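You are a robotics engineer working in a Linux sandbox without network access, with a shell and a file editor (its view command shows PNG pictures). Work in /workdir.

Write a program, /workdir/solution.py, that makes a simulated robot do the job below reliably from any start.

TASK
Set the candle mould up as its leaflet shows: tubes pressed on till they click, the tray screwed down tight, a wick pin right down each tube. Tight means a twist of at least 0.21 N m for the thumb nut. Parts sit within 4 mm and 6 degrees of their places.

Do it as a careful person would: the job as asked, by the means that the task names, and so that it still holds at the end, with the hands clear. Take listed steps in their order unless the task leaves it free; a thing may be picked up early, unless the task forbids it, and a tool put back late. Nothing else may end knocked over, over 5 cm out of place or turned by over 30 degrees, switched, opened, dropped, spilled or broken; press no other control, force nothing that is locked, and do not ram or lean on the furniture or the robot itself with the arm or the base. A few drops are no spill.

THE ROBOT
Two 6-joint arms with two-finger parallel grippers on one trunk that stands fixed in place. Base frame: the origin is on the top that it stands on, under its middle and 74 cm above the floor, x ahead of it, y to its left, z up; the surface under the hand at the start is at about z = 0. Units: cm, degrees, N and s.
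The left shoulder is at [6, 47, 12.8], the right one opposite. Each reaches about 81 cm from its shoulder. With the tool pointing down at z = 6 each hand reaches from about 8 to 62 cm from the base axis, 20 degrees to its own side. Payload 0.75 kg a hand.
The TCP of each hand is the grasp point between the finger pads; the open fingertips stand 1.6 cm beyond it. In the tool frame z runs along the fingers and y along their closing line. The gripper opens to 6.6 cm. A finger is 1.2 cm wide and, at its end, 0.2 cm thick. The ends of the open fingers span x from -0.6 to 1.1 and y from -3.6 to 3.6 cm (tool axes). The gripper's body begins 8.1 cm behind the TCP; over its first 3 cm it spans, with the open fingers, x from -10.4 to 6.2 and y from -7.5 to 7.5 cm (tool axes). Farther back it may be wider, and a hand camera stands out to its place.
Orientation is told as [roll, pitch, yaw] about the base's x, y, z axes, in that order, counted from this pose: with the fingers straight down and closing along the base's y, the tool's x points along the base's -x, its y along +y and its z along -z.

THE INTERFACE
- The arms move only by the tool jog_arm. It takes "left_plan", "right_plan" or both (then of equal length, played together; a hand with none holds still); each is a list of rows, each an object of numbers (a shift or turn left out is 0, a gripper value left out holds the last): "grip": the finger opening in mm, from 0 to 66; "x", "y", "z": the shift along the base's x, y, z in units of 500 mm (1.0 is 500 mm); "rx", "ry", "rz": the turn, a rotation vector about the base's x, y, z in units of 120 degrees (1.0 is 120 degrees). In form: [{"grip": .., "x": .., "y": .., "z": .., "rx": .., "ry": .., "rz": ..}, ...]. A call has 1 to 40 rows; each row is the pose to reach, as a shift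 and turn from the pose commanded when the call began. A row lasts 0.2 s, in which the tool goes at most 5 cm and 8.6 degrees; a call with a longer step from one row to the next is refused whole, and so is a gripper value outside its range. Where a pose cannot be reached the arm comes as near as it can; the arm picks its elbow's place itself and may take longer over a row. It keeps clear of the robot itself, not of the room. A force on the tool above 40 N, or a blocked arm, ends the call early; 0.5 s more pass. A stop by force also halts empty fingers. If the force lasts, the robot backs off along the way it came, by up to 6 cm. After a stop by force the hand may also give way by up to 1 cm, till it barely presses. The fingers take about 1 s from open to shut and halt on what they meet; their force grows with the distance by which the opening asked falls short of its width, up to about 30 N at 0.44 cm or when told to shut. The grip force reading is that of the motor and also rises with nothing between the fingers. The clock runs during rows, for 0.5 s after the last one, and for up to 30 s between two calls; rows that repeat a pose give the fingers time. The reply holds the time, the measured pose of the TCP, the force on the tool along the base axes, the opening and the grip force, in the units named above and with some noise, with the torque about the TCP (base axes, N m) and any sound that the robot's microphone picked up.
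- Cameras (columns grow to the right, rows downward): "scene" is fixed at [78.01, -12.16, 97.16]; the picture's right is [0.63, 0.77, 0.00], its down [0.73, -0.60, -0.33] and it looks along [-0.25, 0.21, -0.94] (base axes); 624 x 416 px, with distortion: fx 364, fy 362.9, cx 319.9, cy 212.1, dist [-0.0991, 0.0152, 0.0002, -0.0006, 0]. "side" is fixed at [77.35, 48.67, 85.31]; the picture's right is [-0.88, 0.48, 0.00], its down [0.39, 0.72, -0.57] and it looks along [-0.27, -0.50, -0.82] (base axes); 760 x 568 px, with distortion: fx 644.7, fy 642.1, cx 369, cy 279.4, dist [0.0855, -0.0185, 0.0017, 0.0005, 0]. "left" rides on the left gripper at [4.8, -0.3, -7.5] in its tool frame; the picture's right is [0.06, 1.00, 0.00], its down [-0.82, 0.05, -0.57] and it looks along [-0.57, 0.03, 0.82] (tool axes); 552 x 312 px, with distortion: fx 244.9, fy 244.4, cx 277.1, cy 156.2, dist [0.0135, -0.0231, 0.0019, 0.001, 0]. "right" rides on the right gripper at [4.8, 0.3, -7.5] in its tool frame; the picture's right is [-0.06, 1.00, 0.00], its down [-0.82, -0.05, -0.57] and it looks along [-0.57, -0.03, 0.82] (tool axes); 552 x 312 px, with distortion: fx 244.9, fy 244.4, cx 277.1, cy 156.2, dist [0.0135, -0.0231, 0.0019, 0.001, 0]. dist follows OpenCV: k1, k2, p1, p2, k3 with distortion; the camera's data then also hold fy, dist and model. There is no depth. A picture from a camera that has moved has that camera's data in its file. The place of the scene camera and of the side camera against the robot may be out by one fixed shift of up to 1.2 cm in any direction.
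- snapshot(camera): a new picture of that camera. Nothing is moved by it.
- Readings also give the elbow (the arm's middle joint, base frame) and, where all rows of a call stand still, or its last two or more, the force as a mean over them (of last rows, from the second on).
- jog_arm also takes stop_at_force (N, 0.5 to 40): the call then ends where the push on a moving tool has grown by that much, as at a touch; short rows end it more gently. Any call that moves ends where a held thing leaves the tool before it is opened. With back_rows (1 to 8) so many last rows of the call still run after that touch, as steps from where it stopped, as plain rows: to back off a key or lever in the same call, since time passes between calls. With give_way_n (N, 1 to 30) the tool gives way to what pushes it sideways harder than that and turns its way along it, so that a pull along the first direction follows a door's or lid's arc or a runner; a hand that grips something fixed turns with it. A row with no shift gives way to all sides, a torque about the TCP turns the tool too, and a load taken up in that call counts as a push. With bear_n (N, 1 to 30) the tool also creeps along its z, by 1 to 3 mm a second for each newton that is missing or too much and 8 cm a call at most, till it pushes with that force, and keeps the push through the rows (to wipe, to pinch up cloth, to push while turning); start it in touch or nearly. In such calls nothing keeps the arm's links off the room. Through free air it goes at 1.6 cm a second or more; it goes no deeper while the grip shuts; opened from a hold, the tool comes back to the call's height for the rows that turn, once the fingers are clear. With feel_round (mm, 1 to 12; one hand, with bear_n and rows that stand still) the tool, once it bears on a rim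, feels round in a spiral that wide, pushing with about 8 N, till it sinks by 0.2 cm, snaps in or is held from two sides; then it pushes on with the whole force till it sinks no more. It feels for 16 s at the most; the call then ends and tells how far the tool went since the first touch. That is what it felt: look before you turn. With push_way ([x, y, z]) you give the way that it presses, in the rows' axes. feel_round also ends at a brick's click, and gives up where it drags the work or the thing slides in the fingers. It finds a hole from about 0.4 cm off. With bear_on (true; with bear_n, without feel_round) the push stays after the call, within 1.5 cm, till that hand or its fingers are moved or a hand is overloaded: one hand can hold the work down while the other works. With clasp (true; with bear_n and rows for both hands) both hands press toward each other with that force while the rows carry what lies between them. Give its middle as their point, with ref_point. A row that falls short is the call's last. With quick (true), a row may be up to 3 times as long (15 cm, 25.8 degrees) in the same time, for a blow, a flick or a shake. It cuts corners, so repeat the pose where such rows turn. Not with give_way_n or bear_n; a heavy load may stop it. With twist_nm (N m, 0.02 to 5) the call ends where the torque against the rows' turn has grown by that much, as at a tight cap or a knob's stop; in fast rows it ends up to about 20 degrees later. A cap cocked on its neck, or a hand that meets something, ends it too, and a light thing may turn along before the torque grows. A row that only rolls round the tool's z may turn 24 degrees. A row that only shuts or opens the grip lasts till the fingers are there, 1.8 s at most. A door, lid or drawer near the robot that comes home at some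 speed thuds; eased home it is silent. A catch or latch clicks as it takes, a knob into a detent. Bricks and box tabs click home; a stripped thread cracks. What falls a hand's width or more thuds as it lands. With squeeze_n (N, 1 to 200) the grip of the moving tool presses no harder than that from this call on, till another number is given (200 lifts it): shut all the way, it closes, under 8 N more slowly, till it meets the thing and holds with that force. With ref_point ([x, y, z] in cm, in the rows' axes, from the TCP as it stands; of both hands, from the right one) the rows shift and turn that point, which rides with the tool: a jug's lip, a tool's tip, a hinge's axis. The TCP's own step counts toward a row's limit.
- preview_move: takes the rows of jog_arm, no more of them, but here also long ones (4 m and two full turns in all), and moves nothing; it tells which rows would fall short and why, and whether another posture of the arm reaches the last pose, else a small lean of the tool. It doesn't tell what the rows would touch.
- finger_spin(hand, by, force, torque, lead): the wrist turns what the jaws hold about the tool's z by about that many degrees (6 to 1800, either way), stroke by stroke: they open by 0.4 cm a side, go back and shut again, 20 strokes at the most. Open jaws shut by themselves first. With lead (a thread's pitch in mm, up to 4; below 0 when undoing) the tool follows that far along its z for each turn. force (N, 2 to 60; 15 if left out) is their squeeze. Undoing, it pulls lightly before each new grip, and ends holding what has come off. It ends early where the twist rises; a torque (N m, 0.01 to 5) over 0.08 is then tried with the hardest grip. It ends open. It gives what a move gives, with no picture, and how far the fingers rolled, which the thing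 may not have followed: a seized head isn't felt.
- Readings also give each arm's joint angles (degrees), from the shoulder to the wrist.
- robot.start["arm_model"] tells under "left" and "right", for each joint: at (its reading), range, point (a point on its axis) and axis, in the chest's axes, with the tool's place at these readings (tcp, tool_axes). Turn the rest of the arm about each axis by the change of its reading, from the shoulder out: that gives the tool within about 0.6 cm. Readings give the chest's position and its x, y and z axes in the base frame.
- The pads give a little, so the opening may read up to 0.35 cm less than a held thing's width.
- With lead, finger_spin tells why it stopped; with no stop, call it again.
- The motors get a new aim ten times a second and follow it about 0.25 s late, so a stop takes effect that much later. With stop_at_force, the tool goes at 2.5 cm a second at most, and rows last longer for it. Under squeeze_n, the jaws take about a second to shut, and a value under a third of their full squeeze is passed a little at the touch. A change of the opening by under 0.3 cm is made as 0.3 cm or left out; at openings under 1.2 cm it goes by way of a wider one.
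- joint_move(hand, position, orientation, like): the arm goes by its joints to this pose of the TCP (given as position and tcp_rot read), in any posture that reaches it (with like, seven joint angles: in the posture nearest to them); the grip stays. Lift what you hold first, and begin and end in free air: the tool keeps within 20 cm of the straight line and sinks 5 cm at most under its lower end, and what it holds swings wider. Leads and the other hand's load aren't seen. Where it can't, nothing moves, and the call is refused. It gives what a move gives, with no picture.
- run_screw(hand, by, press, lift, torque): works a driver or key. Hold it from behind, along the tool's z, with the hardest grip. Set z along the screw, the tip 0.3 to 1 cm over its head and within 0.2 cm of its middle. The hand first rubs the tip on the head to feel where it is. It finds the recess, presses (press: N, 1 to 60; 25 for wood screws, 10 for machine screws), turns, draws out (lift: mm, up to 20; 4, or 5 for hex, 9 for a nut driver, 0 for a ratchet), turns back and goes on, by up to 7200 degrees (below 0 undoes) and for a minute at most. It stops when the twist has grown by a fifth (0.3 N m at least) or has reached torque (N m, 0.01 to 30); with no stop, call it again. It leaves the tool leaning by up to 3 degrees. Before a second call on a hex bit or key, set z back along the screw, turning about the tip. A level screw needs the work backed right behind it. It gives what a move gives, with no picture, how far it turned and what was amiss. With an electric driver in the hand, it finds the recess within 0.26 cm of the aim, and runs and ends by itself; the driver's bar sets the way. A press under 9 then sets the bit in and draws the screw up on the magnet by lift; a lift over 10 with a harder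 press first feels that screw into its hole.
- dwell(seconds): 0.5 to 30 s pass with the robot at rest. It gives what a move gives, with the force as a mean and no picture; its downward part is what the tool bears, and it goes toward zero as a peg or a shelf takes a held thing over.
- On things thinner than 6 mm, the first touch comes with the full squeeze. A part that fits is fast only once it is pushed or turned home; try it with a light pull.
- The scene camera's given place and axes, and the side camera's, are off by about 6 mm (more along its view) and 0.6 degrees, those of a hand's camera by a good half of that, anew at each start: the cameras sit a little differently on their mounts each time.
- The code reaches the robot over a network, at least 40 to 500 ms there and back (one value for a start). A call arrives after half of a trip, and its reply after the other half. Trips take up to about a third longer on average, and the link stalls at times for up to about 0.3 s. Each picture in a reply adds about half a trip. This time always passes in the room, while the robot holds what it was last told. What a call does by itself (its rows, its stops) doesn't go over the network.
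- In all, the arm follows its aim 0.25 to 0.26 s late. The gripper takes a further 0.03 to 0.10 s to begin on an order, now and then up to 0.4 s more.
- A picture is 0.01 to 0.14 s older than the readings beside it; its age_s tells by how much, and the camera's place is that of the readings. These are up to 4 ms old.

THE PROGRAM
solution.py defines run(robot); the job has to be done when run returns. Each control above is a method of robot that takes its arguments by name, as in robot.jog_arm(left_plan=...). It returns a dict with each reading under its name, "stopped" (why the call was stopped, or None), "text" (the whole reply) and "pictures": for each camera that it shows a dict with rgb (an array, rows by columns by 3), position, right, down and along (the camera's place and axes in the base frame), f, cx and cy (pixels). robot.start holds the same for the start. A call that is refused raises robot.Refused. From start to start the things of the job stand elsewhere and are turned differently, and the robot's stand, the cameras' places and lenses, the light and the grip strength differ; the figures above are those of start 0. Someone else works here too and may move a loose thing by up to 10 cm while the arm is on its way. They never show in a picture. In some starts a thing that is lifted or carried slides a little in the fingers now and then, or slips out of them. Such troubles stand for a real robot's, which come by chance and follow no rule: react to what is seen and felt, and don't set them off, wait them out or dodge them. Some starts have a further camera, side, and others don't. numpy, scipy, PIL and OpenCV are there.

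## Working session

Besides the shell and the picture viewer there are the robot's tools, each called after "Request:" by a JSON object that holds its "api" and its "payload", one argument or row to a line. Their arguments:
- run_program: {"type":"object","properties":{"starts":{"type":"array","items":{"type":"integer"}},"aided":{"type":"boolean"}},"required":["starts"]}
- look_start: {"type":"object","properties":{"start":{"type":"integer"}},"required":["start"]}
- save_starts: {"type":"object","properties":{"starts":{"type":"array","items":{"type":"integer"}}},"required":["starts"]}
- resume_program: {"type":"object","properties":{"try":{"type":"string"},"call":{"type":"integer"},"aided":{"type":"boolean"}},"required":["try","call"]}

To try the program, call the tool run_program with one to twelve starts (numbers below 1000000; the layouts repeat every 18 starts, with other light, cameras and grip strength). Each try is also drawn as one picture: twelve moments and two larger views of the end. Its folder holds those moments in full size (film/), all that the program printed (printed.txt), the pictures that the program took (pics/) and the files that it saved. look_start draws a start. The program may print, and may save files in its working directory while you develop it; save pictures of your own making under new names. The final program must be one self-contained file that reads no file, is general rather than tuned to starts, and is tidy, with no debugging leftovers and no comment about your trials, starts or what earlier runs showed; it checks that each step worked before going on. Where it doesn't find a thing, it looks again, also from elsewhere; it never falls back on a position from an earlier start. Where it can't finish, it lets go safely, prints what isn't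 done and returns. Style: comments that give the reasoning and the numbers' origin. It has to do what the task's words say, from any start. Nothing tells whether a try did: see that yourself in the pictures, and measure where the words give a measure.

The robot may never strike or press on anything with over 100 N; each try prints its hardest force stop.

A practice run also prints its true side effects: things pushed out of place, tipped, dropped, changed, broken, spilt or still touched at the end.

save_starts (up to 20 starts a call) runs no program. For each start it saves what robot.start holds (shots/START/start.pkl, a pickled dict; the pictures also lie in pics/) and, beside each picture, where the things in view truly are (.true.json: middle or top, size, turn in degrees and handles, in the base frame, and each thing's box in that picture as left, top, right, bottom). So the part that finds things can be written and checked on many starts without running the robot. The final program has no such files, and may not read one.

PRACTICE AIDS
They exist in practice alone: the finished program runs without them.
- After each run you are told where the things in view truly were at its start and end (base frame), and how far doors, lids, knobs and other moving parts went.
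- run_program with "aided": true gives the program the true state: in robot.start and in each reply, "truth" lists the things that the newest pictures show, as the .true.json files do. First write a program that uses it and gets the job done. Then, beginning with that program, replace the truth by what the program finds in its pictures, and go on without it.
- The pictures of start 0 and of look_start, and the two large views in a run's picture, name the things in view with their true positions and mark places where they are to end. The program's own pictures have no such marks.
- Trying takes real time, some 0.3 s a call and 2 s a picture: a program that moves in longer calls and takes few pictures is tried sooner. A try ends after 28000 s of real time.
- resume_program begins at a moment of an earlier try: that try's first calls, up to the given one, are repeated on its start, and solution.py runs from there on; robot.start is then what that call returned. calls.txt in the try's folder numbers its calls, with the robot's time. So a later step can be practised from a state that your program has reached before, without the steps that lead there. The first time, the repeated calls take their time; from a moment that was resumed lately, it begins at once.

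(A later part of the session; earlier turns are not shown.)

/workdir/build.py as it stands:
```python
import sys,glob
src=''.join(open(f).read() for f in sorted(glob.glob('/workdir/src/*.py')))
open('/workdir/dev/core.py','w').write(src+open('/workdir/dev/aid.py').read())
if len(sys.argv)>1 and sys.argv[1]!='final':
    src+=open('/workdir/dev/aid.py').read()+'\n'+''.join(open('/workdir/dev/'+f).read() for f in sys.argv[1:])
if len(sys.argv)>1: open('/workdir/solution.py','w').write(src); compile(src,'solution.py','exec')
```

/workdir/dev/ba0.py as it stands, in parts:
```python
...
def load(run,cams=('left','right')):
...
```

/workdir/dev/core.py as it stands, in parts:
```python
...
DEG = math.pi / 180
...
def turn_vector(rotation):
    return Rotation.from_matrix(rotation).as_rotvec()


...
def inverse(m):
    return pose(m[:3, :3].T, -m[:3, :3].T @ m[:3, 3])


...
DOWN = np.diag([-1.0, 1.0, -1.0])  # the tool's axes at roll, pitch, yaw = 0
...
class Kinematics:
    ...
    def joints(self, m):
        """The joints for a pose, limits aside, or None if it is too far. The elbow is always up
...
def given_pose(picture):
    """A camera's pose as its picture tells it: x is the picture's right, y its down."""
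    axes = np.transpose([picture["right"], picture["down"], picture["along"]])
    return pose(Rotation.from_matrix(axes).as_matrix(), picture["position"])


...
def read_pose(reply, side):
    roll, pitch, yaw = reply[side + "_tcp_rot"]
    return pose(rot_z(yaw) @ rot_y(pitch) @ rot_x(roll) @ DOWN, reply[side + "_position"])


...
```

```bash
cd /workdir; cat src/g_plan.py src/h_hand.py src/i_job.py dev/aid.py dev/q2.py dev/q3.py
```

```text
# ---------------------------------------------------------------------------------------------
# Choosing how to take a thing: the grip has to suit both where it lies and where it is to go.
# ---------------------------------------------------------------------------------------------
PAD_MIDDLE = 0.3  # the pads' middle along the tool's x
HOVER = 7.0  # from this far off the hand takes a last look
SPINS = [pose(rot_z(a)) for a in range(0, 360, 15)]
FLIP = pose(rot_x(180))


def grip_at(point, tilt, roll, depth, azimuth=0):
    """The tool in a thing's frame, with this point of it between the pads, `depth` beyond the TCP."""
    return pose(leaning(azimuth, tilt, roll), point) @ pose(None, (-PAD_MIDDLE, 0, -depth))


def grips(thing):
    """Pairs of a cost and a grip. A grip's tilt is the one that it will have on the mould."""
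    if thing.name == "tube":  # pressing is the harder for the wrist, the more it is tilted
        return [((tilt / 60) ** 2 + (2.5 - z) / 3 + (0.5 if roll == 0 else 0), grip_at((0, 0, z), tilt, roll, 0.5))
                for tilt in (25, 35, 45, 55, 65, 75) for roll in (0, 180) for z in (2.5, 0.5)]
    raise NotImplementedError


def width(thing):
    return 2 * {"tube": TUBE_RADIUS.get(thing.kind), "nut": NUT_RADIUS, "pin": PIN_HEAD_RADIUS,
                "tray": TRAY_WIDTH / 2}[thing.name]


def likenesses(thing, m):
    """The poses in which the thing looks just as it does in this one."""
    if thing.name == "tray":
        return [m, m @ SPINS[12]]
    if abs(m[2, 2]) < 0.99:  # let one of them have the hand straight above
        m = m @ pose(rot_z(heading(-m[2, :2])))
    return [m @ flip @ spin for flip in (np.eye(4), FLIP)[:1 if thing.name == "pin" else 2] for spin in SPINS]


Stance = collections.namedtuple("Stance", "cost pose way")  # the tool there; its way to and fro
Plan = collections.namedtuple("Plan", "cost arm thing take give")


class Planner(Bench):
    def crowding(self, arm, poses, parts, but):
        """What it costs to be so near to things. The farther a part of the arm is from the
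        fingertips, the more room it needs."""
        joints = [arm.reach(m, 0) for m in poses]
        if any(q is None for q in joints):
            return np.inf
        balls = np.array([arm.balls(q, parts) for q in joints])
        need = 0.25 + 0.1 * np.linalg.norm(balls[0, :, :3] - poses[0][:3, 3], axis=1)
        soft = [thing for thing in self.tubes + self.nuts if thing.parent is None]
        gaps = self.gaps(arm, balls, but, alone=True, soft=soft)
        tight = (2 - gaps / need).clip(0) ** 2
        return np.inf if gaps.min() < 0 else tight.max() + 0.05 * tight.sum() / len(poses)

    def stance(self, arm, poses, opening, rise, bound=np.inf, but=()):
        """The cheapest of these tool poses from which the hand can also go up by `rise`."""
        options, parts, best = [], hand_balls(opening), Stance(bound, None, None)
        for m in poses:
            q = arm.reach(m) if m[2, 2] < 0.1 and abs(m[2, 1]) < 0.75 else None
            above = None if q is None else arm.reach(shifted(m, rise * UP))
            if above is not None:
                options.append((max(arm.strain(q), arm.strain(above)) + 4 * m[2, 1] ** 2, m))
        for cost, m in sorted(options, key=lambda option: option[0]):
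            if cost < best.cost:
                cost += self.crowding(arm, [m], parts, but)
            for extra, way in enumerate((-m[:3, 2], unit(UP - m[:3, 2]), UP)):
                if cost + extra / 3 < best.cost:
                    path = [shifted(m, way * d) for d in (1.5, 3, 5, HOVER)]
                    total = cost + extra / 3 + self.crowding(arm, path, parts, but)
                    best = Stance(total, m, way) if total < best.cost else best
        return best

    def plan(self, thing, target, rises, arms=None, bound=np.inf):
        """The best way to bring a thing to the target, or None."""
        best, lying, ending = None, likenesses(thing, thing.pose), likenesses(thing, target)
        ending = [m for m in ending if m[2, 2] > 0]
        for arm in sorted(arms or self.arms.values(), key=lambda arm: norm(arm.kin.shoulder - thing.place)):
            for cost, grip in sorted(grips(thing), key=lambda option: option[0]):
                take = self.stance(arm, [m @ grip for m in lying], min(OPEN, width(thing) + 1.6), rises[0], bound - cost)
                if take.pose is not None:
                    give = self.stance(arm, [m @ grip for m in ending], min(OPEN, width(thing) + 1), rises[1],
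                                       bound - cost - take.cost, [thing])
                    if give.pose is not None:
                        bound = cost + take.cost + give.cost
                        best = Plan(bound, arm, thing, take, give)
        return best


# ---------------------------------------------------------------------------------------------
# Taking a thing, and bringing it over its place.
# ---------------------------------------------------------------------------------------------
class Handler(Planner):
    def inspect(self, arm, thing):
        """From close by: is it there, and is a tube of the kind that it seemed? Tells which."""
        view, m = self.review(arm.side), thing.pose
        kinds = [thing] + [t for t in self.tubes if thing in self.tubes and not t.found and t.kind != thing.kind][:1]
        saved, results, parent = self.belief.save(), [], thing.parent
        for kind, again in itertools.product(kinds, (False, True)):
            thing.found = False
            view.hiders = [(t, None) for t in self.things if t.found]
            lying = kind is not thing and abs(m[2, 2]) < 0.7
            kind.put(shifted(m, UP * (width(kind) - width(thing)) / 2 * lying),
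                     doubt((1, 1, 0.25), (4, 4, 7)) if again else doubt((0.3, 0.3, 0.15), 3), parent)
            fit(self.belief, view, [kind])
            results.append((backing([view], kind), kind, self.belief.save()))
            self.belief.restore(saved)
            kind.found = False
        support, kind, state = max(results, key=lambda result: result[0])
        if support < 0.35:
            raise Trouble("the %s isn't where it seemed to be" % thing.name)
        self.belief.restore(state)
        kind.found = True
        return kind

    def take(self, plan, rise):
        arm, thing, way = plan.arm, plan.thing, plan.take.way
        was, grip = thing.pose, inverse(thing.pose) @ plan.take.pose
        self.go(arm, arm.reach(shifted(plan.take.pose, HOVER * way), 0), grip=OPEN)
        if self.inspect(arm, thing) is not thing or (np.array(apart(was, thing.pose)) > (0.8, 8)).any():
            return False
        self.glide(arm, shifted(thing.pose @ grip, 3.5 * way), grip=min(OPEN, width(thing) + 1.6))
        thing.loosen(doubt(0.15, 1.5))
        if (self.look(arm.side, thing).verdict[thing] or 0) < 0.3:
            raise Trouble("the %s has moved" % thing.name)
        self.settle(arm, shifted(thing.pose @ grip, 3.5 * way), 0.3, tries=2)
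        for back in (0.8, 0):
            if self.glide(arm, shifted(thing.pose @ grip, back * way), step=0.8)["stopped"]:
                raise Trouble("the hand met something on its way to the %s" % thing.name)
            self.settle(arm, shifted(thing.pose @ grip, back * way), 0.15, tries=2)
        self.grip(arm, 0)
        if not -0.45 < arm.opening - width(thing) < 0.25:
            raise Trouble("the fingers closed to %.1f cm on the %s" % (arm.opening, thing.name))
        # The pads centre it and square it up; along them it stays where it was.
        held = inverse(arm.pose) @ thing.pose
        across = held[:3, :3] @ grip[:3, 1]
        held[:3, :3] = swing(across, (0, 1, 0)) @ held[:3, :3]
        held[1, 3] -= apply(held, grip[:3, 3])[1]
        thing.put(arm.pose @ held, doubt((0.25, 0.08, 0.25), (1.5, 3, 1.5)), arm, arm.pose[:3, :3])
        arm.load = thing
        self.checked(arm, self.glide(arm, shifted(arm.pose, rise * UP)))
        self.look_at_load(arm, [arm.side], 1)
        return True

    def checked(self, arm, reply):
        if arm.load and arm.opening < width(arm.load) - 0.5:
            raise Trouble("the %s slipped out of the fingers" % arm.load.name)
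        return reply

    def look_at_load(self, arm, cameras, slid):
        """It may have slid along the pads or turned between them, by about `slid` times 3 mm."""
        axes, thing = arm.pose[:3, :3], arm.load
        for scale in (slid, 4):
            thing.loosen(doubt((0.3, 0.03, 0.3), (0.7, 4, 0.7)) * scale, axes, arm.pose[:3, 3])
            seen = [self.look(name, thing).verdict[thing] for name in cameras]
            if max(support or 0 for support in seen) > 0.45:
                return
        raise Trouble("the %s isn't in the fingers as it should be" % thing.name)

    def aligned(self, arm, target):
        """The tool's pose that puts its load there, turning a round one as little as can be."""
        m = arm.load.pose
        if arm.load is self.tray:
            m = min(likenesses(self.tray, target), key=lambda option: apart(option, m)[1])
        else:
            m = pose(swing(m[:3, 2], target[:3, 2] * np.sign(m[2, 2])) @ m[:3, :3], target[:3, 3])
        return m @ inverse(arm.load.state)

    def bring(self, arm, target, rise):
        """Carry the load to `rise` above the target. Tells the way by which the hand can leave."""
        thing = arm.load
        poses = [m @ inverse(thing.state) for m in likenesses(thing, target)]
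        give = self.stance(arm, poses, min(OPEN, width(thing) + 1), rise, but=[thing])
        if give.pose is None:
            raise Trouble("the %s can't be put in place as it is held" % thing.name)
        try:
            self.go(arm, arm.reach(shifted(give.pose, rise * UP), 0))
        finally:
            self.checked(arm, None)
        return give

    def watch(self, arm, points, poses, distances=(17, 21, 26)):
        """Have the other hand's camera look on, from across the own camera's line of sight and
        clear of these poses of the tool. Tells the cameras to use."""
        other, own = self.other(arm), unit((points.mean(0) - self.cameras[arm.side].place) * (1, 1, 0))
        joints = [q for q in (arm.reach(m, 0) for m in poses) if q is not None]
        avoid = np.vstack([arm.balls(q, arm.parts(OPEN)) for q in joints + [arm.true]])
        for q in self.vantages(other, points, distances, (20, 35, 50), avoid, lambda sight: 1.5 * (sight @ own) ** 2):
            try:
                self.travel(other, q, grip=OPEN)
                return [other.side, arm.side]
            except Trouble:
                pass
        self.park(other)
        return [arm.side] + self.fixed

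    def line_up(self, arm, cameras, target, height, point, within, lever):
        """Look and correct till the load's `point` is `height` over where it will be at the
        target, which is given in the foot's frame."""
        for _ in range(5):
            self.look_at_load(arm, cameras, 0.1)
            goal = shifted(self.aligned(arm, self.foot.pose @ target), height * UP)
            at = apply(goal @ arm.load.state, point)
            weights = 1, 1, 0.3, lever, lever, 13 if arm.load is self.tray else 0.3
            if self.settle(arm, goal, within, at, weights, tries=0) < within:
                return
            if apart(arm.pose, goal)[0] > 0.6:
                self.checked(arm, self.glide(arm, goal, step=0.8))
            self.settle(arm, goal, 0.7 * within, at, weights)

    def let_go(self, arm, way, opening):
        self.grip(arm, opening)
        arm.load = None
        self.glide(arm, shifted(arm.pose, HOVER * way))


# ---------------------------------------------------------------------------------------------
# The job.
# ---------------------------------------------------------------------------------------------
def seat(k):
    return pose(None, (SEATS[k][0], 0, PLATE_TOP + TUBE_LENGTH / 2))


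class Job(Handler):
    def __init__(self, robot):
        super().__init__(robot)
        self.seated = {}

    def choose_tube(self):
        best = None
        for tube in self.tubes:
            for k, (_, kind) in enumerate(SEATS):
                if tube.found and not tube.parent and tube.kind == kind and k not in self.seated:
                    plan = self.plan(tube, self.foot.pose @ seat(k), (6, 4), bound=best[0].cost if best else np.inf)
                    best = (plan, k) if plan else best
        if not best:
            raise Trouble("no tube can be reached")
        return best

    def fit_tube(self):
        kinds = [kind for k, (_, kind) in enumerate(SEATS) if k not in self.seated]

        def loose():
            return [tube for tube in self.tubes if tube.found and not tube.parent and tube.kind in kinds]

        self.hunt(self.tubes, loose()[0].place if len(kinds) == 1 and loose() else self.tube_board.place, loose)
        for _ in range(3):
            plan, k = self.choose_tube()
            if self.take(plan, 6):
                break
        arm, tube = plan.arm, plan.thing
        give = self.bring(arm, self.foot.pose @ seat(k), 4)
        rim = apply(self.foot.pose, around(TUBE_RADIUS[tube.kind] + 0.1, [PLUG_TOP + 0.3]) + (SEATS[k][0], 0, 0))
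        cameras = self.watch(arm, rim, [shifted(give.pose, d * give.way) for d in (0, HOVER)])
        self.look_at_load(arm, cameras, 1)
        end = (0, 0, -np.sign(tube.pose[2, 2]) * TUBE_LENGTH / 2)
        self.line_up(arm, cameras, seat(k), 1.6, end, 0.1, 4)
        return arm, tube, k, cameras, give


# ===== development aids =====
import pickle, time, os, traceback, sys
np.set_printoptions(precision=2, suppress=True, linewidth=200)
DEV = {'log': None, 'robot': None, 'n': 0, 'quiet': ('left joints allow', 'right joints allow')}
def note(*a):
    r = DEV['robot']
    if DEV['log'] is None: DEV['log'] = open('notes.txt', 'w') if r else sys.stdout
    print('%4d' % (r.count if r else 0), *a, file=DEV['log'], flush=True)
class Logged:
    def __init__(s, robot, count=0):
        s._r = robot; s.start = robot.start; s.Refused = robot.Refused; s.log = [('start', {}, robot.start, None)]; s.rig = None; s.time = 0; s.count = count; DEV['robot'] = s; s.t0 = time.time()
    def __getattr__(s, name):
        def f(**k):
            aims = {h: (a.aim.copy(), a.way.copy(), a.lost) for h, a in s.rig.arms.items()} if s.rig else None
            try: r = getattr(s._r, name)(**k)
            except s.Refused as e: note('REFUSED', name, e); raise
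            s.count += 1
            s.log.append((name, k, r if name != 'snapshot' else {}, aims, s.count)); s.time = r.get('time', s.time)
            odd = [l for l in r['text'].split('\n') if not l.startswith(('left_', 'right_', 'time', 'chest', 'truth'))] if name != 'snapshot' else []
            odd = [l for l in odd if l.strip() and not l.startswith(DEV.get('quiet', ('zzz',)))]
            if odd: note('  <', name, {a: b for a, b in k.items() if 'plan' not in a and name != 'joint_move'}, ' | '.join(odd)[:420])
            return r
        return f
    def save(s): pickle.dump(s.log, open('log.pkl', 'wb'))
def truth_world(rig, truth):
    out = {}
    for t in truth:
        n = t['name']; c = np.array(t['centre'], float); flat = pose(rot_z(t['yaw']), (c[0], c[1], 0)); d = doubt((.05, .05, .005), (.01, .01, .4))
        if 'foot' in n: th = rig.add('foot', foot_shape()); th.put(flat, d)
        elif 'tray' in n: th = rig.add('tray', tray_shape()); th.put(flat, d)
        elif n == 'tube board': th = rig.add('tube board', tube_board_shape()); th.put(flat, d)
        elif n == 'wick pin board': th = rig.add('pin board', pin_board_shape()); th.put(flat, d)
        elif 'leaflet' in n: th = rig.add('leaflet', leaflet_shape()); th.put(flat @ pose(rot_z(180)) @ pose(rot_x(-LEAFLET_LEAN), (0, -9.87, 0)) if flat[0, 1] > 0 else flat @ pose(rot_x(-LEAFLET_LEAN), (0, -9.87, 0)), doubt((.5, .5, .01), (1, .01, 1)))
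        elif n == 'wick pin': th = rig.add('pin', pin_shape()); th.put(pose(None, c - (0, 0, PIN_LENGTH / 2)), doubt(.1, .7))
        elif 'nut' in n: th = rig.add('nut', nut_shape()); th.put(pose(None, c), doubt(.1, 1 + t.get('tilt', 0)))
        elif 'tube' in n:
            kind = n.split()[0]; th = rig.add('tube', tube_shape(kind), kind); th.put(pose(None, c), doubt(.1, 1))
        else: continue
        th.true = t; out.setdefault(th.name, []).append(th)
    return out
def overlay(view, things, scale=2, verdict=None):
    im = cv2.resize(view.rgb[..., ::-1], None, fx=scale, fy=scale, interpolation=cv2.INTER_CUBIC)
    for th in things:
        if not th.found: continue
        t = Trace(view, th); v = (verdict or {}).get(th)
        col = (255, 160, 0) if v is None else (0, 255, 0) if v >= .3 else (255, 0, 255)
        for u in t.uv: cv2.circle(im, tuple(int(round(x)) for x in (u + .5) * scale - .5), 1 if scale > 2 else 0, col, -1)
        if len(t.uv) and v is not None: cv2.putText(im, '%.2f' % v, tuple(int(x) for x in t.uv.max(0) * scale), 0, .45, (255, 255, 0), 1)
    return im
def tag(t): return (t.kind or t.name).replace(' board', 'B')
def brief(x):
    if isinstance(x, Arm): return x.side
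    if isinstance(x, Plan): return 'Plan(%.1f %s %s take %.1f %s give %.1f %s)' % (x.cost, x.arm.side, tag(x.thing), x.take.cost, brief(x.take.pose), x.give.cost, brief(x.give.pose))
    if isinstance(x, Thing): return tag(x)
    if isinstance(x, np.ndarray): return str(x[:3, 3].round(2)) + ('/%.0f' % angle_between(x[:3, 2], -UP)) if x.shape == (4, 4) else str(x.round(1))
    if isinstance(x, (list, tuple)): return '[' + ','.join(map(brief, x[:6])) + ']'
    if isinstance(x, float): return '%.2f' % x
    if isinstance(x, dict): return ('STOP ' if x.get('stopped') else '') + 'open %.2f %.2f' % (x['left_opening'], x['right_opening'])
    if isinstance(x, View): return ''
    if hasattr(x, 'brief'): return x.brief()
    return str(x)[:40]
def traced(cls, *names, after=False):
    for name in names:
        def wrap(f, name=name):
            def g(self, *a, **k):
                if not after: note('>', name, *map(brief, a))
                t = time.time(); r = f(self, *a, **k)
                if after: note(' ', name, *map(brief, a), '->', brief(r), '(%.1fs)' % (time.time() - t))
                return r
            return g
        if hasattr(cls, name): setattr(cls, name, wrap(getattr(cls, name)))
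_look = Bench.look
def look(self, name, *a, **k):
    v = _look(self, name, *a, **k)
    note('  look', name, ' '.join('%s %.2f' % (tag(t), s) for t, s in v.verdict.items() if s is not None))
    if DEV['robot']:
        os.makedirs('o', exist_ok=True); cv2.imwrite('o/%04d_%s.jpg' % (DEV['robot'].count, name), overlay(v, self.things, 2, v.verdict), [1, 88])
    return v
Bench.look = look
_find = find
def find(rig, views, wanted, region, least):
    if DEV['robot'] and wanted[0].name in ('tube', 'nut', 'pin'): dump(rig, 'find%04d.pk' % DEV['robot'].count, (views, wanted, region, least), views)
    t = time.time(); r = _find(rig, views, wanted, region, least)
    note('  find', brief(wanted), np.round(region), '->', [brief(t.pose) if t.found else None for t in wanted], ['%s %.2f' % (k or '', s) for s, k, _ in sorted(r, key=lambda t: -t[0])[:5]], '(%.1fs)' % (time.time() - t))
    return r
traced(Rig, 'travel', 'settle', after=True)
traced(Bench, 'hunt', 'seek_nearby')
traced(Rig, 'grip', after=True)
traced(Handler, 'take', 'bring', 'watch', 'line_up', 'let_go')
traced(Handler, 'inspect', after=True)
traced(Job, 'choose_tube', after=True)
def as_core():
    import types
    if __name__ == 'core': return
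    m = sys.modules['core'] = types.ModuleType('core'); m.__dict__.update(globals())
    for c in list(globals().values()):
        if isinstance(c, type) and c.__module__ == __name__: c.__module__ = 'core'
def dump(job, file, extra, views=()):
    as_core(); r, job.robot = job.robot, None
    vs = list(job.samples.values()) + list(views); kept = [dict(v.__dict__) for v in vs]
    for v in vs: v._gaps, v._nearness, v._paints, v.smooth = {}, {}, {}, None
    try: pickle.dump((job, extra, vs), open(file, 'wb'))
    finally:
        job.robot = r
        for v, k in list(zip(vs, kept))[::-1]: v.__dict__.update(k)
def undump(file):
    as_core(); job, extra, vs = pickle.load(open(file, 'rb'))
    for v in vs: v.smooth = cv2.GaussianBlur(v.rgb.astype(np.float32), (0, 0), 0.7); v._gaps = {}
    return job, extra
def checkpoint(job, name):
    r = job.robot; dump(job, '%s.ck' % name, r.count); note('CHECKPOINT', name, 'time %.0f real %.0f' % (r.time, time.time() - r.t0))

def start_job(robot, ck=None):
    if ck:
        job, count = undump(ck); robot = Logged(robot, count); job.robot = robot
        for a in job.arms.values(): a.read(robot.start) if 'left_opening' in robot.start else 0
    else: robot = Logged(robot); job = Job(robot)
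    robot.rig = job
    return robot, job
def run(robot):
    robot, job = start_job(robot)
    try:
        job.survey(); checkpoint(job, 'survey')
        job.tmp = job.fit_tube(); checkpoint(job, 'hover')
    except Exception: traceback.print_exc()
    finally: robot.save()
def run(robot):
    robot, job = start_job(robot, '/workdir/runs/011_start0/hover.ck'); a = job.arms['right']
    try:
        job.glide(a, shifted(a.pose, 3 * UP)); q = a.q
        def show(t):
            nonlocal q
            print(t, a.q - q, 'aim-q', a.aim - a.q, 'F', a.force); q = a.q
        for k in range(4): job.call('dwell', seconds=.5); show('dwell .5')
        for k in range(2): job.call('dwell', seconds=3); show('dwell 3')
        for k in range(4): job.view('right'); show('snap')
        for k in range(3): job.play(a, [a.aim]); show('row')
        for k in range(2): job.play(a, [a.aim] * 10); show('rows')
        for d in (.15, .15, .15, .15, -.15, -.15, -.15, -.15, -.15, -.15, -.15): job.play(a, [a.aim + d] * 4); show('%+.2f' % d)
        for k in range(2): job.call('dwell', seconds=3); show('dwell 3')
    except Exception: traceback.print_exc()
    finally: robot.save()
```

```bash
cd /workdir/dev; python3 build.py 2>/dev/null; cd ..; python3 build.py; cd dev; cat > t19.py <<'E'
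from core import *
import sys
log=pickle.load(open(sys.argv[1]+'/log.pkl','rb'))
s=log[0][2]; print(s.keys())
for e in log[:60]:
    r=e[2]
    if r: print(e[0], list(r.get('pictures',{}).keys()) if r.get('pictures') else None, r['right_position'], r['right_tcp_rot'], r['right_joint angles'] if 'right_joint angles' in r else None)
print(s['text'][:3000])
print({k:v for k,v in s['pictures']['right'].items() if k!='rgb'})
E
python3 t19.py ../runs/011_start0 | cut -c1-400; ls ../runs/011_start0 ../runs/011_start0/pics | head -40; ls ../runs
```

```text
dict_keys(['stopped', 'text', 'time', 'left_position', 'left_tcp_rot', 'left_contact_force', 'left_ft_torque', 'left_opening', 'left_gripper_force', 'left_joint angles', 'left_elbow', 'right_position', 'right_tcp_rot', 'right_contact_force', 'right_ft_torque', 'right_opening', 'right_gripper_force', 'right_joint angles', 'right_elbow', 'chest position', 'chest axes', 'pictures', 'arm_model'])
start ['scene', 'right', 'left', 'side'] [31.48, -16.22, 24.03] [-0.6, 0.4, 0.1] [50.4, 8.4, 0.0, 77.0, 0.0, 95.3, 50.3]
joint_move None [31.48, -16.23, 24.03] [-0.6, 0.4, 0.1] [50.4, 8.4, 0.0, 77.0, 0.0, 95.4, 50.2]
joint_move None [31.48, -16.23, 24.03] [-0.6, 0.4, 0.1] [50.4, 8.4, 0.0, 77.0, 0.0, 95.4, 50.2]
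jog_arm None [31.48, -16.24, 24.04] [-0.6, 0.4, 0.1] [50.4, 8.4, 0.0, 76.9, 0.0, 95.4, 50.2]
jog_arm None [37.18, -52.45, 38.6] [0.1, -34.6, -9.6] [-10.2, -24.4, 0.0, 89.9, 0.5, 80.0, -0.6]
jog_arm None [37.08, -52.64, 38.58] [0.0, -34.6, -9.7] [-10.6, -24.6, 0.0, 90.1, 0.5, 79.9, -0.8]
jog_arm None [37.06, -52.64, 38.58] [0.0, -34.7, -9.7] [-10.6, -24.6, 0.0, 90.1, 0.5, 79.9, -0.8]
jog_arm None [37.03, -52.64, 38.59] [0.0, -34.7, -9.8] [-10.6, -24.7, 0.0, 90.1, 0.5, 79.9, -0.8]
jog_arm None [37.03, -52.62, 38.58] [0.0, -34.7, -9.8] [-10.6, -24.7, 0.0, 90.2, 0.5, 79.9, -0.8]
jog_arm None [46.74, -21.1, 32.62] [-34.2, 15.8, 105.5] [43.5, 8.6, 0.0, 68.0, -28.2, 78.7, -67.4]
jog_arm None [36.28, -0.11, 27.67] [-11.1, 45.6, 170.5] [70.8, 25.7, 0.0, 56.4, -42.4, 77.9, -102.7]
jog_arm None [34.09, -0.65, 13.65] [-28.3, 3.7, 78.3] [68.9, 37.5, 0.0, 55.8, -28.6, 85.9, -8.5]
jog_arm None [46.46, -39.89, 36.63] [-10.6, -24.4, 17.2] [14.6, -1.8, 0.0, 69.1, -9.5, 87.9, -2.1]
jog_arm None [37.26, -52.8, 38.95] [-0.3, -36.1, -11.3] [-9.8, -24.9, 0.0, 90.1, -1.2, 78.7, 1.4]
jog_arm None [44.6, -23.82, 23.55] [12.9, 21.8, -17.4] [20.8, 23.7, 0.0, 59.2, 24.4, 105.0, 45.4]
jog_arm None [48.78, -20.24, 16.46] [-7.0, -3.3, 90.2] [32.4, 24.4, 0.0, 68.3, -1.0, 79.6, -57.5]
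jog_arm None [50.86, -16.21, 14.76] [0.3, 26.2, 179.7] [40.6, 24.6, 0.0, 74.9, -19.4, 61.8, -132.6]
jog_arm None [52.32, -16.45, 12.01] [0.1, 26.3, -177.4] [38.9, 27.0, 0.0, 76.3, -18.6, 56.4, -136.2]
jog_arm None [53.41, -16.51, 9.38] [0.2, 26.4, -177.5] [38.1, 30.1, 0.0, 76.4, -19.0, 53.1, -135.7]
jog_arm None [53.43, -16.37, 9.36] [-0.6, 26.4, -178.3] [38.1, 30.1, 0.0, 76.4, -18.7, 52.8, -135.1]
jog_arm None [53.48, -16.38, 9.64] [-0.2, 26.2, -177.7] [38.0, 30.1, 0.0, 75.8, -18.4, 53.6, -136.1]
jog_arm None [53.76, -16.45, 8.71] [0.0, 26.4, -177.5] [37.8, 31.0, 0.0, 76.2, -18.9, 52.2, -135.9]
jog_arm None [53.82, -16.39, 8.58] [0.4, 27.1, -178.0] [38.2, 31.2, 0.0, 76.3, -20.4, 52.1, -134.0]
jog_arm None [53.71, -16.43, 8.67] [1.1, 26.8, -177.5] [38.3, 31.2, 0.0, 76.0, -20.5, 53.0, -134.4]
jog_arm None [53.74, -16.28, 8.95] [1.1, 26.6, -177.1] [38.3, 31.3, 0.0, 75.2, -20.0, 53.6, -135.2]
jog_arm None [53.67, -16.34, 14.28] [1.7, 25.8, -177.1] [38.3, 29.4, 0.0, 67.8, -18.0, 63.4, -138.9]
jog_arm None [40.69, 2.47, 12.99] [0.9, 25.6, -152.3] [59.5, 37.8, 0.0, 55.7, -15.4, 65.5, -144.2]
jog_arm None [40.68, 2.6, 13.02] [1.0, 25.6, -152.0] [59.6, 38.2, 0.0, 54.9, -15.4, 66.0, -144.5]
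jog_arm None [40.68, 2.61, 12.99] [1.0, 25.5, -152.0] [59.6, 38.3, 0.0, 54.9, -15.3, 66.0, -144.5]
jog_arm None [40.66, 2.5, 10.73] [1.9, 24.9, -151.8] [59.7, 39.3, 0.0, 57.2, -16.1, 63.7, -143.5]
jog_arm None [40.57, 2.45, 10.74] [1.8, 24.6, -151.9] [59.7, 39.3, 0.0, 57.2, -15.8, 64.0, -143.5]
jog_arm None [40.44, 2.6, 10.76] [1.5, 24.6, -152.2] [59.8, 39.3, 0.0, 57.1, -15.7, 64.0, -143.2]
jog_arm None [40.63, 2.75, 10.89] [1.5, 25.4, -151.9] [59.8, 39.2, 0.0, 57.2, -16.1, 63.2, -143.3]
jog_arm None [40.64, 2.74, 11.06] [1.8, 25.5, -150.9] [59.8, 39.0, 0.0, 57.3, -16.1, 63.2, -144.2]
jog_arm None [40.46, 2.36, 10.91] [2.0, 24.8, -151.8] [59.8, 38.8, 0.0, 57.8, -16.2, 63.9, -143.3]
jog_arm None [40.31, 2.65, 10.94] [1.2, 24.9, -151.5] [59.8, 38.7, 0.0, 57.9, -15.4, 63.2, -143.9]
jog_arm None [40.4, 2.52, 11.01] [1.5, 25.1, -151.7] [59.9, 38.5, 0.0, 58.1, -15.9, 63.2, -143.5]
jog_arm None [40.51, 2.63, 11.13] [1.9, 25.6, -150.4] [59.9, 38.5, 0.0, 58.1, -16.1, 62.7, -144.6]
jog_arm None [40.47, 2.63, 11.14] [1.4, 25.5, -151.3] [59.8, 38.5, 0.0, 58.1, -15.9, 62.7, -143.8]
jog_arm None [40.51, 2.58, 11.17] [1.9, 25.6, -150.6] [59.8, 38.4, 0.0, 58.1, -16.1, 62.8, -144.4]
time: 0.0
left_position: [31.93, 15.4, 26.16]
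left_tcp_rot: [0.6, 0.3, 0.0]
left_contact_force: [0.1, 1.0, 0.9]
left_ft_torque: [-0.03, -0.05, 0.0]
left_opening: 6.61
left_gripper_force: 0.1
left_joint angles: [50.7, 10.9, 0.0, 69.5, -0.1, 100.3, 50.6]
left_elbow: [13.31, 38.09, 41.11]
right_position: [31.48, -16.22, 24.03]
right_tcp_rot: [-0.6, 0.4, 0.1]
right_contact_force: [-0.5, -0.1, 0.0]
right_ft_torque: [-0.03, 0.04, 0.03]
right_opening: 6.61
right_gripper_force: 0.1
right_joint angles: [50.4, 8.4, 0.0, 77.0, 0.0, 95.3, 50.3]
right_elbow: [12.6, -39.12, 41.61]
chest position: [-0.0, -0.0, 12.79]
chest axes: [[1.0, 0.0, 0.0], [0.0, 1.0, 0.0], [0.0, 0.0, 1.0]]
{'position': array([ 26.8 , -15.94,  31.63]), 'right': array([ 0.06,  1.  , -0.01]), 'down': array([ 0.82, -0.04,  0.57]), 'along': array([ 0.57, -0.04, -0.82]), 'f': 244.9, 'cx': 277.1, 'cy': 156.2, 'fy': 244.4, 'dist': array([ 0.01, -0.02,  0.  ,  0.  ,  0.  ]), 'model': 'radial', 'age_s': 0.043}
../runs/011_start0:
calls.txt
film
film.png
find0025.pk
hover.ck
log.pkl
notes.txt
o
pics
printed.txt
solution.py
survey.ck

../runs/011_start0/pics:
000_left.json
000_left.png
000_right.json
000_right.png
000_scene.json
000_scene.png
000_side.json
000_side.png
007_scene.json
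007_scene.png
008_side.json
008_side.png
009_scene.json
009_scene.png
010_side.json
010_side.png
012_left.json
012_left.png
015_left.json
015_left.png
021_right.json
021_right.png
024_right.json
024_right.png
028_scene.json
002_start0
003_start0
004_start0
004_start17
004_start3
005_start0
005_start11
006_start0
007_start0
007_start13
007_start7
008_start0
008_start7
009_start0
009_start9
010_start1
010_start12
010_start17
010_start4
010_start5
010_start8
011_start0
011_start12
012_start0
```

```bash
cd /workdir/dev; cat ../runs/011_start0/pics/024_right.json; echo; head -30 ../runs/011_start0/calls.txt | cut -c1-200; cat > t19.py <<'E'
from core import *
import sys, json, glob
np.set_printoptions(precision=3)
d=sys.argv[1]
log=pickle.load(open(d+'/log.pkl','rb'))
s=log[0][2]
for side in ('left','right'):
    kin=Kinematics(s['arm_model'][side],s['chest position'])
    m0=inverse(read_pose(s,side))@given_pose(s['pictures'][side])
    print(side,m0[:3,3])
    for f in sorted(glob.glob(d+'/pics/*_%s.json'%side)):
        n=int(os.path.basename(f)[:3]); 
        if n==0: continue
        j=json.load(open(f)); j=j.get('camera',j)
        prev=[e for e in log[1:] if e[4]<=n and e[2]][-1]
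        nxt=[e for e in log[1:] if e[4]>n and e[2]]
        m=given_pose(j)@inverse(m0); r=read_pose(prev[2],side); e=inverse(r)@m
        print(n,prev[4],e[:3,3],turn_vector(e[:3,:3])/DEG,'dq',kin.joints(m)-kin.joints(r), 'jq',np.delete(prev[2][side+'_joint angles'],2)-kin.joints(r))
E
python3 t19.py ../runs/011_start0 | cut -c1-400
```

```text
{"position": [29.56, -4.19, 20.46], "right": [-0.8549, 0.2072, -0.4756], "down": [-0.0503, 0.8794, 0.4734], "along": [0.5163, 0.4286, -0.7414], "f": 244.9, "cx": 277.1, "cy": 156.2, "fy": 244.4, "dist": [0.0135, -0.0231, 0.0019, 0.001, 0], "model": "radial", "age_s": 0.046}
1 16.5 s joint_move
2 17.3 s joint_move
3 20.6 s jog_arm
4 23.6 s jog_arm
5 23.7 s snapshot
6 23.9 s snapshot
7 24.4 s snapshot
8 24.6 s snapshot
9 28.6 s jog_arm
10 28.6 s snapshot
11 31.4 s jog_arm
12 31.5 s snapshot
13 35.2 s jog_arm
14 36.0 s jog_arm
15 39.9 s jog_arm
16 42.1 s jog_arm
17 42.2 s snapshot
18 46.1 s jog_arm
19 46.2 s snapshot
20 49.8 s jog_arm
21 52.4 s jog_arm
22 52.5 s snapshot
23 52.8 s snapshot
24 55.8 s jog_arm
25 55.9 s snapshot
26 65.1 s jog_arm
27 68.1 s jog_arm
28 68.2 s snapshot
29 69.7 s jog_arm
30 69.8 s snapshot
left [ 4.949 -0.172 -7.456]
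12 11 [ -4.255  -6.889 -13.269] [ 11.137  17.629 -54.617] dq [-14.254  -2.057 -17.865  21.7    19.132  41.009] jq [ 0.07   0.04  -0.008  0.011 -0.041 -0.039]
15 15 [ 25.034 -41.611  14.825] [ 24.288  36.479 -11.302] dq [ 60.028  34.046  11.863  20.036 -33.458  52.341] jq [-0.01   0.039 -0.042  0.018  0.022  0.008]
53 52 [-0.324 -0.232 -0.025] [ 0.008  0.006 -0.387] dq [-0.105 -1.185  2.275 -0.099 -0.513 -0.586] jq [-0.013  0.008 -0.053 -0.079  0.042  0.029]
55 55 [-0.315 -0.207 -0.005] [-0.148 -0.087 -0.182] dq [-0.109 -1.095  2.203  0.077 -0.479 -0.796] jq [-0.013  0.101 -0.06   0.022  0.049  0.04 ]
64 64 [-0.303 -0.167 -0.017] [-0.214  0.    -0.04 ] dq [-0.108 -1.138  2.231  0.11  -0.576 -0.922] jq [-0.039  0.026  0.084  0.015 -0.105 -0.06 ]
72 72 [-0.297 -0.151 -0.03 ] [-0.262  0.013 -0.067] dq [-0.119 -1.132  2.209  0.149 -0.586 -0.885] jq [ 0.038 -0.046  0.046  0.034 -0.063 -0.01 ]
80 80 [-0.308 -0.137 -0.051] [-0.15  -0.001  0.017] dq [-0.108 -1.093  2.034  0.058 -0.47  -0.857] jq [ 0.049 -0.022  0.011 -0.07  -0.035  0.001]
88 80 [-0.302 -0.158 -0.024] [-0.148 -0.06  -0.005] dq [-0.099 -1.041  2.016  0.075 -0.439 -0.858] jq [ 0.049 -0.022  0.011 -0.07  -0.035  0.001]
right [ 4.732  0.209 -7.57 ]
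21 21 [15.587 51.435  2.242] [-14.617  19.062 175.976] dq [  80.363   50.673  -34.009  -41.171   -0.64  -104.626] jq [-0.051 -0.043  0.017  0.038  0.007 -0.096]
24 24 [11.993 14.916 19.353] [ 52.172 -26.921 -94.72 ] dq [ 48.021  13.79   -3.091 -52.879 -19.143 -53.898] jq [ 0.015  0.089 -0.045 -0.009  0.053 -0.037]
31 31 [ -1.819   6.79  -16.705] [  60.547   15.171 -141.955] dq [-17.085  -6.092 -17.731  43.532  51.926 181.348] jq [ 0.04   0.055 -0.035  0.054 -0.102 -0.05 ]
35 35 [ 0.336 -0.055 -6.802] [-1.168 -0.971  1.947] dq [ 2.258 -6.453 -1.76   0.878  9.985  1.143] jq [ 0.037 -0.001  0.027 -0.05  -0.008  0.055]
37 37 [ 0.258  0.309 -3.239] [ 0.589 -0.325  0.181] dq [ 0.334 -3.998  0.674  1.428  3.068 -1.236] jq [-0.013 -0.006 -0.003 -0.022 -0.017  0.02 ]
48 48 [ 4.032 23.027 -1.373] [-10.84    0.348  22.799] dq [-21.571  -9.577  10.025  -2.215  -0.167   4.375] jq [ 0.011  0.089 -0.062 -0.002 -0.007  0.012]
54 52 [ 1.311  0.128 -1.736] [0.663 0.628 0.198] dq [-0.419 -0.27  -3.432  0.801  2.553 -1.428] jq [-0.028  0.038  0.003 -0.065  0.007 -0.   ]
56 56 [ 1.256  0.281 -1.646] [0.121 0.32  0.274] dq [-0.444 -0.061 -3.691  0.537  3.165 -1.269] jq [ 0.047 -0.054  0.049 -0.034 -0.089 -0.033]
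65 65 [ 0.034  0.283 -0.05 ] [-2.371 -0.002  2.867] dq [ 0.495  0.736 -1.395 -2.281  2.102  4.183] jq [ 0.058 -0.039  0.067 -0.094 -0.141 -0.027]
73 73 [ 0.426  0.093 -0.17 ] [-2.796  1.75   6.183] dq [ 0.977  0.522 -1.012 -4.009  0.648  8.79 ] jq [ 0.029 -0.024  0.08  -0.002 -0.153 -0.025]
81 80 [ 0.235 -0.058  0.109] [-1.071  0.967  1.606] dq [ 0.44   0.428 -0.467 -1.766 -0.151  2.822] jq [-0.014 -0.061  0.072 -0.102 -0.094  0.058]
89 80 [-0.125 -0.001  0.063] [-0.004 -0.643 -2.527] dq [-0.048  0.28  -0.464  0.371  0.74  -2.776] jq [-0.014 -0.061  0.072 -0.102 -0.094  0.058]
```

```bash
cd /workdir/dev; cat > t19.py <<'E'
from core import *
import sys, json, glob
np.set_printoptions(precision=3)
d=sys.argv[1]
log=pickle.load(open(d+'/log.pkl','rb'))
s=log[0][2]
files=[f for f in sorted(glob.glob(d+'/pics/*.json')) if not os.path.basename(f).startswith('000') and 'true' not in f]
snaps=[i for i,e in enumerate(log) if e[0]=='snapshot']
print(len(files),len(snaps))
for side in ('left','right'):
    kin=Kinematics(s['arm_model'][side],s['chest position'])
    m0=inverse(read_pose(s,side))@given_pose(s['pictures'][side])
    nom=np.array([4.8,-.3 if side=='left' else .3,-7.5])
    print(side,m0[:3,3], 'base off', read_pose(s,side)[:3,:3]@(m0[:3,3]-nom))
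    for f,i in zip(files,snaps):
        if side not in f: continue
        j=json.load(open(f))
        prev=[e for e in log[:i] if e[2]][-1]
        r=read_pose(prev[2],side); m=inverse(r)@given_pose(j); e=inverse(m0)@m
        print(i,'tool',m[:3,3]-nom,'base',r[:3,:3]@(m[:3,3]-nom),'rot',turn_vector(e[:3,:3])/DEG, 'at', r[:3,3].round(0))
E
python3 t19.py ../runs/011_start0 | cut -c1-400;python3 t19.py ../runs/011_start12 | cut -c1-400
```

```text
26 26
left [ 4.949 -0.172 -7.456] base off [-0.149  0.129 -0.041]
10 tool [0.024 0.177 0.038] base [-0.176  0.007 -0.05 ] rot [ 0.139  0.387 -0.189] at [37. 10. 28.]
12 tool [0.161 0.176 0.046] base [-0.197  0.091 -0.108] rot [-0.039  0.014  0.07 ] at [32.  8. 13.]
43 tool [-0.144 -0.079  0.111] base [-0.194  0.007 -0.041] rot [-0.175  0.126  0.227] at [49. 11.  9.]
45 tool [-0.117 -0.063  0.145] base [-0.184 -0.033 -0.061] rot [-0.277  0.131  0.481] at [49. 11.  9.]
53 tool [-0.117 -0.09   0.082] base [-0.159  0.03  -0.047] rot [-0.138  0.167  0.033] at [49. 11.  9.]
60 tool [-0.134 -0.094  0.072] base [-0.169  0.044 -0.036] rot [-0.069  0.179  0.107] at [49. 11.  9.]
67 tool [-0.103 -0.094  0.062] base [-0.139  0.044 -0.046] rot [-0.141  0.164  0.101] at [49. 11.  9.]
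74 tool [-0.111 -0.098  0.064] base [-0.147  0.047 -0.046] rot [-0.133  0.246  0.069] at [49. 11.  9.]
right [ 4.732  0.209 -7.57 ] base off [ 0.068 -0.09   0.07 ]
17 tool [ 0.087 -0.06  -0.016] base [0.05  0.048 0.082] rot [ 0.101  0.262 -0.025] at [36. -0. 28.]
19 tool [ 0.015 -0.114  0.003] base [ 0.097 -0.032  0.052] rot [0.186 0.131 0.032] at [34. -1. 14.]
25 tool [-0.062  0.102 -0.032] base [0.102 0.065 0.027] rot [ 0.068 -0.031 -0.031] at [ 45. -24.  24.]
28 tool [ 0.095  0.044 -0.02 ] base [ 0.076 -0.044  0.06 ] rot [-0.039  0.255  0.055] at [ 51. -16.  15.]
30 tool [0.101 0.013 0.062] base [ 0.118 -0.008 -0.011] rot [-0.006  0.276  0.092] at [ 52. -16.  12.]
39 tool [ 0.123  0.042 -0.021] base [ 0.103 -0.036  0.073] rot [-0.074  0.214  0.103] at [ 54. -16.  14.]
44 tool [ 0.097  0.058 -0.042] base [ 0.088 -0.018  0.08 ] rot [-0.051  0.211  0.145] at [41.  3. 13.]
46 tool [ 0.097  0.058 -0.042] base [ 0.088 -0.018  0.08 ] rot [-0.058  0.213  0.141] at [41.  3. 13.]
54 tool [ 0.092  0.062 -0.014] base [ 0.097 -0.018  0.053] rot [-0.188  0.32   0.16 ] at [40.  2. 11.]
61 tool [ 0.1    0.052 -0.036] base [ 0.089 -0.008  0.077] rot [-0.109  0.194  0.041] at [41.  3. 11.]
68 tool [ 0.099  0.07  -0.046] base [ 0.095 -0.023  0.086] rot [-0.08   0.218  0.084] at [41.  3. 11.]
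75 tool [ 0.064  0.087 -0.027] base [ 0.088 -0.042  0.053] rot [-0.107  0.184  0.081] at [40.  2. 11.]
20 20
left [ 4.957 -0.293 -7.454] base off [-0.158  0.006 -0.041]
10 tool [0.048 0.169 0.093] base [-0.151 -0.11  -0.07 ] rot [-0.101  0.138 -0.105] at [40.  4. 27.]
12 tool [-0.144  0.096  0.069] base [-0.175 -0.037 -0.052] rot [-0.143  0.162 -0.064] at [52.  6. 13.]
43 tool [ 0.176 -0.085  0.079] base [-0.172 -0.084 -0.087] rot [-0.031  0.096 -0.187] at [40.  8.  8.]
45 tool [ 0.209 -0.077  0.091] base [-0.192 -0.084 -0.117] rot [-0.011  0.131 -0.231] at [40.  8.  8.]
51 tool [ 0.145 -0.094  0.004] base [-0.169 -0.033 -0.023] rot [ 0.005  0.034 -0.122] at [40.  8.  8.]
right [ 4.712  0.282 -7.57 ] base off [ 0.088 -0.017  0.07 ]
17 tool [ 0.124 -0.108 -0.001] base [0.11  0.076 0.095] rot [-0.121 -0.135 -0.191] at [44. -7. 28.]
19 tool [ 0.018 -0.082  0.061] base [ 0.102 -0.001 -0.017] rot [-0.171  0.027 -0.039] at [40. -8. 13.]
25 tool [0.109 0.098 0.014] base [0.112 0.076 0.059] rot [-0.048 -0.194  0.009] at [ 57. -29.  25.]
29 tool [ 0.128 -0.024  0.004] base [0.116 0.027 0.052] rot [-0.204  0.069 -0.15 ] at [ 58. -27.  15.]
31 tool [ 0.113 -0.029  0.057] base [0.125 0.033 0.002] rot [-0.264 -0.058 -0.045] at [ 59. -27.  12.]
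37 tool [ 0.162 -0.033 -0.02 ] base [0.134 0.038 0.091] rot [-0.292 -0.033 -0.076] at [ 61. -27.  14.]
44 tool [ 0.024  0.088 -0.047] base [0.084 0.02  0.055] rot [-0.04  -0.094 -0.096] at [44. -2. 13.]
46 tool [ 0.033  0.088 -0.064] base [0.084 0.02  0.075] rot [-0.035 -0.082 -0.096] at [44. -2. 13.]
52 tool [ 0.053  0.069 -0.061] base [0.061 0.034 0.08 ] rot [-0.101 -0.079  0.018] at [44. -2. 11.]
```

```bash
cd /workdir/dev; cat > t20.py <<'E'
from core import *
import sys, json, glob
np.set_printoptions(precision=3)
d=sys.argv[1]; side=sys.argv[2]; a=int(sys.argv[3])
log=pickle.load(open(d+'/log.pkl','rb'))
s=log[0][2]
files=[f for f in sorted(glob.glob(d+'/pics/*.json')) if not os.path.basename(f).startswith('000') and 'true' not in f]
snaps=[i for i,e in enumerate(log) if e[0]=='snapshot']
F=dict(zip(snaps,files)); m0=None
for i,e in enumerate(log):
    if i<a: continue
    if e[2]: r=read_pose(e[2],side); print(i,'read',e[2][side+'_position'],e[2][side+'_tcp_rot'],e[2][side+'_joint angles'],'t',e[2]['time'])
    elif side in F[i]:
        g=given_pose(json.load(open(F[i])))
        if m0 is None: m0=inverse(r)@g
        m=g@inverse(m0); print(i,'   CAM',m[:3,3].round(2),Rotation.from_matrix(m[:3,:3]@DOWN).as_euler('xyz',True).round(2))
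E
python3 t20.py ../runs/011_start0 left 42 | cut -c1-200
```

```text
42 read [48.94, 10.82, 9.13] [52.9, -30.0, 165.6] [22.9, 54.2, 0.0, 47.3, 56.7, 94.2, -160.3] t 88.0
43    CAM [48.94 10.82  9.13] [ 52.9 -30.  165.6]
45    CAM [48.94 10.79  9.12] [ 53.17 -29.89 165.37]
47 read [48.92, 10.75, 9.12] [53.3, -29.8, 165.2] [22.9, 54.4, 0.0, 47.1, 56.9, 94.2, -160.7] t 90.4
48 read [48.92, 10.75, 9.12] [53.3, -29.8, 165.2] [22.9, 54.4, 0.0, 47.1, 56.9, 94.2, -160.7] t 91.2
49 read [48.92, 10.74, 9.12] [53.3, -29.7, 165.1] [22.9, 54.4, 0.0, 47.1, 56.9, 94.2, -160.7] t 92.0
50 read [48.92, 10.74, 9.12] [53.4, -29.7, 165.1] [22.9, 54.4, 0.0, 47.0, 56.9, 94.2, -160.7] t 92.8
51 read [48.92, 10.74, 9.12] [53.4, -29.7, 165.1] [22.9, 54.4, 0.0, 47.0, 56.9, 94.2, -160.7] t 93.6
52 read [48.92, 10.73, 9.12] [53.4, -29.7, 165.1] [22.9, 54.4, 0.0, 47.0, 56.9, 94.3, -160.7] t 94.5
53    CAM [48.96 10.75  9.11] [ 53.24 -29.83 165.26]
55 read [48.92, 10.73, 9.11] [53.4, -29.7, 165.1] [22.9, 54.5, 0.0, 47.0, 57.0, 94.3, -160.7] t 95.9
56 read [48.92, 10.72, 9.11] [53.4, -29.7, 165.1] [22.9, 54.5, 0.0, 46.9, 57.0, 94.3, -160.7] t 96.7
57 read [48.92, 10.72, 9.1] [53.4, -29.7, 165.0] [22.9, 54.5, 0.0, 46.9, 57.0, 94.3, -160.7] t 97.5
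58 read [48.92, 10.72, 9.1] [53.4, -29.7, 165.0] [22.9, 54.5, 0.0, 46.9, 57.0, 94.3, -160.7] t 98.4
59 read [48.92, 10.71, 9.09] [53.4, -29.8, 165.0] [22.9, 54.5, 0.0, 46.9, 57.0, 94.3, -160.7] t 99.2
60    CAM [48.95 10.73  9.09] [ 53.28 -29.84 165.19]
62 read [48.91, 10.71, 9.08] [53.4, -29.8, 165.0] [22.9, 54.5, 0.0, 46.9, 57.0, 94.3, -160.7] t 100.6
63 read [48.91, 10.71, 9.08] [53.4, -29.8, 165.0] [22.9, 54.6, 0.0, 46.9, 57.0, 94.3, -160.7] t 101.4
64 read [48.91, 10.71, 9.07] [53.4, -29.8, 165.0] [22.9, 54.6, 0.0, 46.9, 57.0, 94.3, -160.7] t 102.2
65 read [48.91, 10.71, 9.07] [53.4, -29.8, 165.0] [22.9, 54.6, 0.0, 46.8, 57.0, 94.3, -160.7] t 103.0
66 read [48.9, 10.7, 9.06] [53.4, -29.8, 165.0] [22.9, 54.6, 0.0, 46.8, 57.0, 94.3, -160.7] t 103.8
67    CAM [48.96 10.73  9.05] [ 53.3  -29.88 165.11]
69 read [48.9, 10.7, 9.05] [53.4, -29.8, 165.0] [23.0, 54.6, 0.0, 46.8, 57.0, 94.3, -160.7] t 105.2
70 read [48.9, 10.7, 9.04] [53.4, -29.8, 165.0] [23.0, 54.6, 0.0, 46.8, 57.0, 94.4, -160.7] t 106.0
71 read [48.89, 10.7, 9.03] [53.4, -29.8, 164.9] [23.0, 54.6, 0.0, 46.8, 57.0, 94.4, -160.7] t 107.0
72 read [48.89, 10.7, 9.03] [53.4, -29.8, 164.9] [23.0, 54.6, 0.0, 46.8, 57.0, 94.4, -160.7] t 107.8
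73 read [48.89, 10.7, 9.02] [53.4, -29.8, 164.9] [23.0, 54.7, 0.0, 46.8, 57.0, 94.4, -160.7] t 108.6
74    CAM [48.95 10.72  9.02] [ 53.32 -29.93 165.08]
76 read [48.89, 10.69, 9.01] [53.5, -29.9, 164.9] [23.0, 54.7, 0.0, 46.8, 57.0, 94.4, -160.7] t 110.0
77 read [48.9, 10.69, 8.99] [53.5, -29.9, 164.9] [23.0, 54.7, 0.0, 46.8, 57.0, 94.4, -160.7] t 110.8
78 read [48.89, 10.69, 8.98] [53.5, -29.9, 164.9] [23.0, 54.7, 0.0, 46.8, 57.0, 94.4, -160.7] t 111.6
79 read [48.89, 10.69, 8.98] [53.5, -29.9, 164.9] [23.0, 54.7, 0.0, 46.8, 57.0, 94.4, -160.7] t 112.4
80 read [48.89, 10.69, 8.97] [53.5, -29.9, 164.9] [23.0, 54.7, 0.0, 46.8, 57.0, 94.4, -160.7] t 113.2
```

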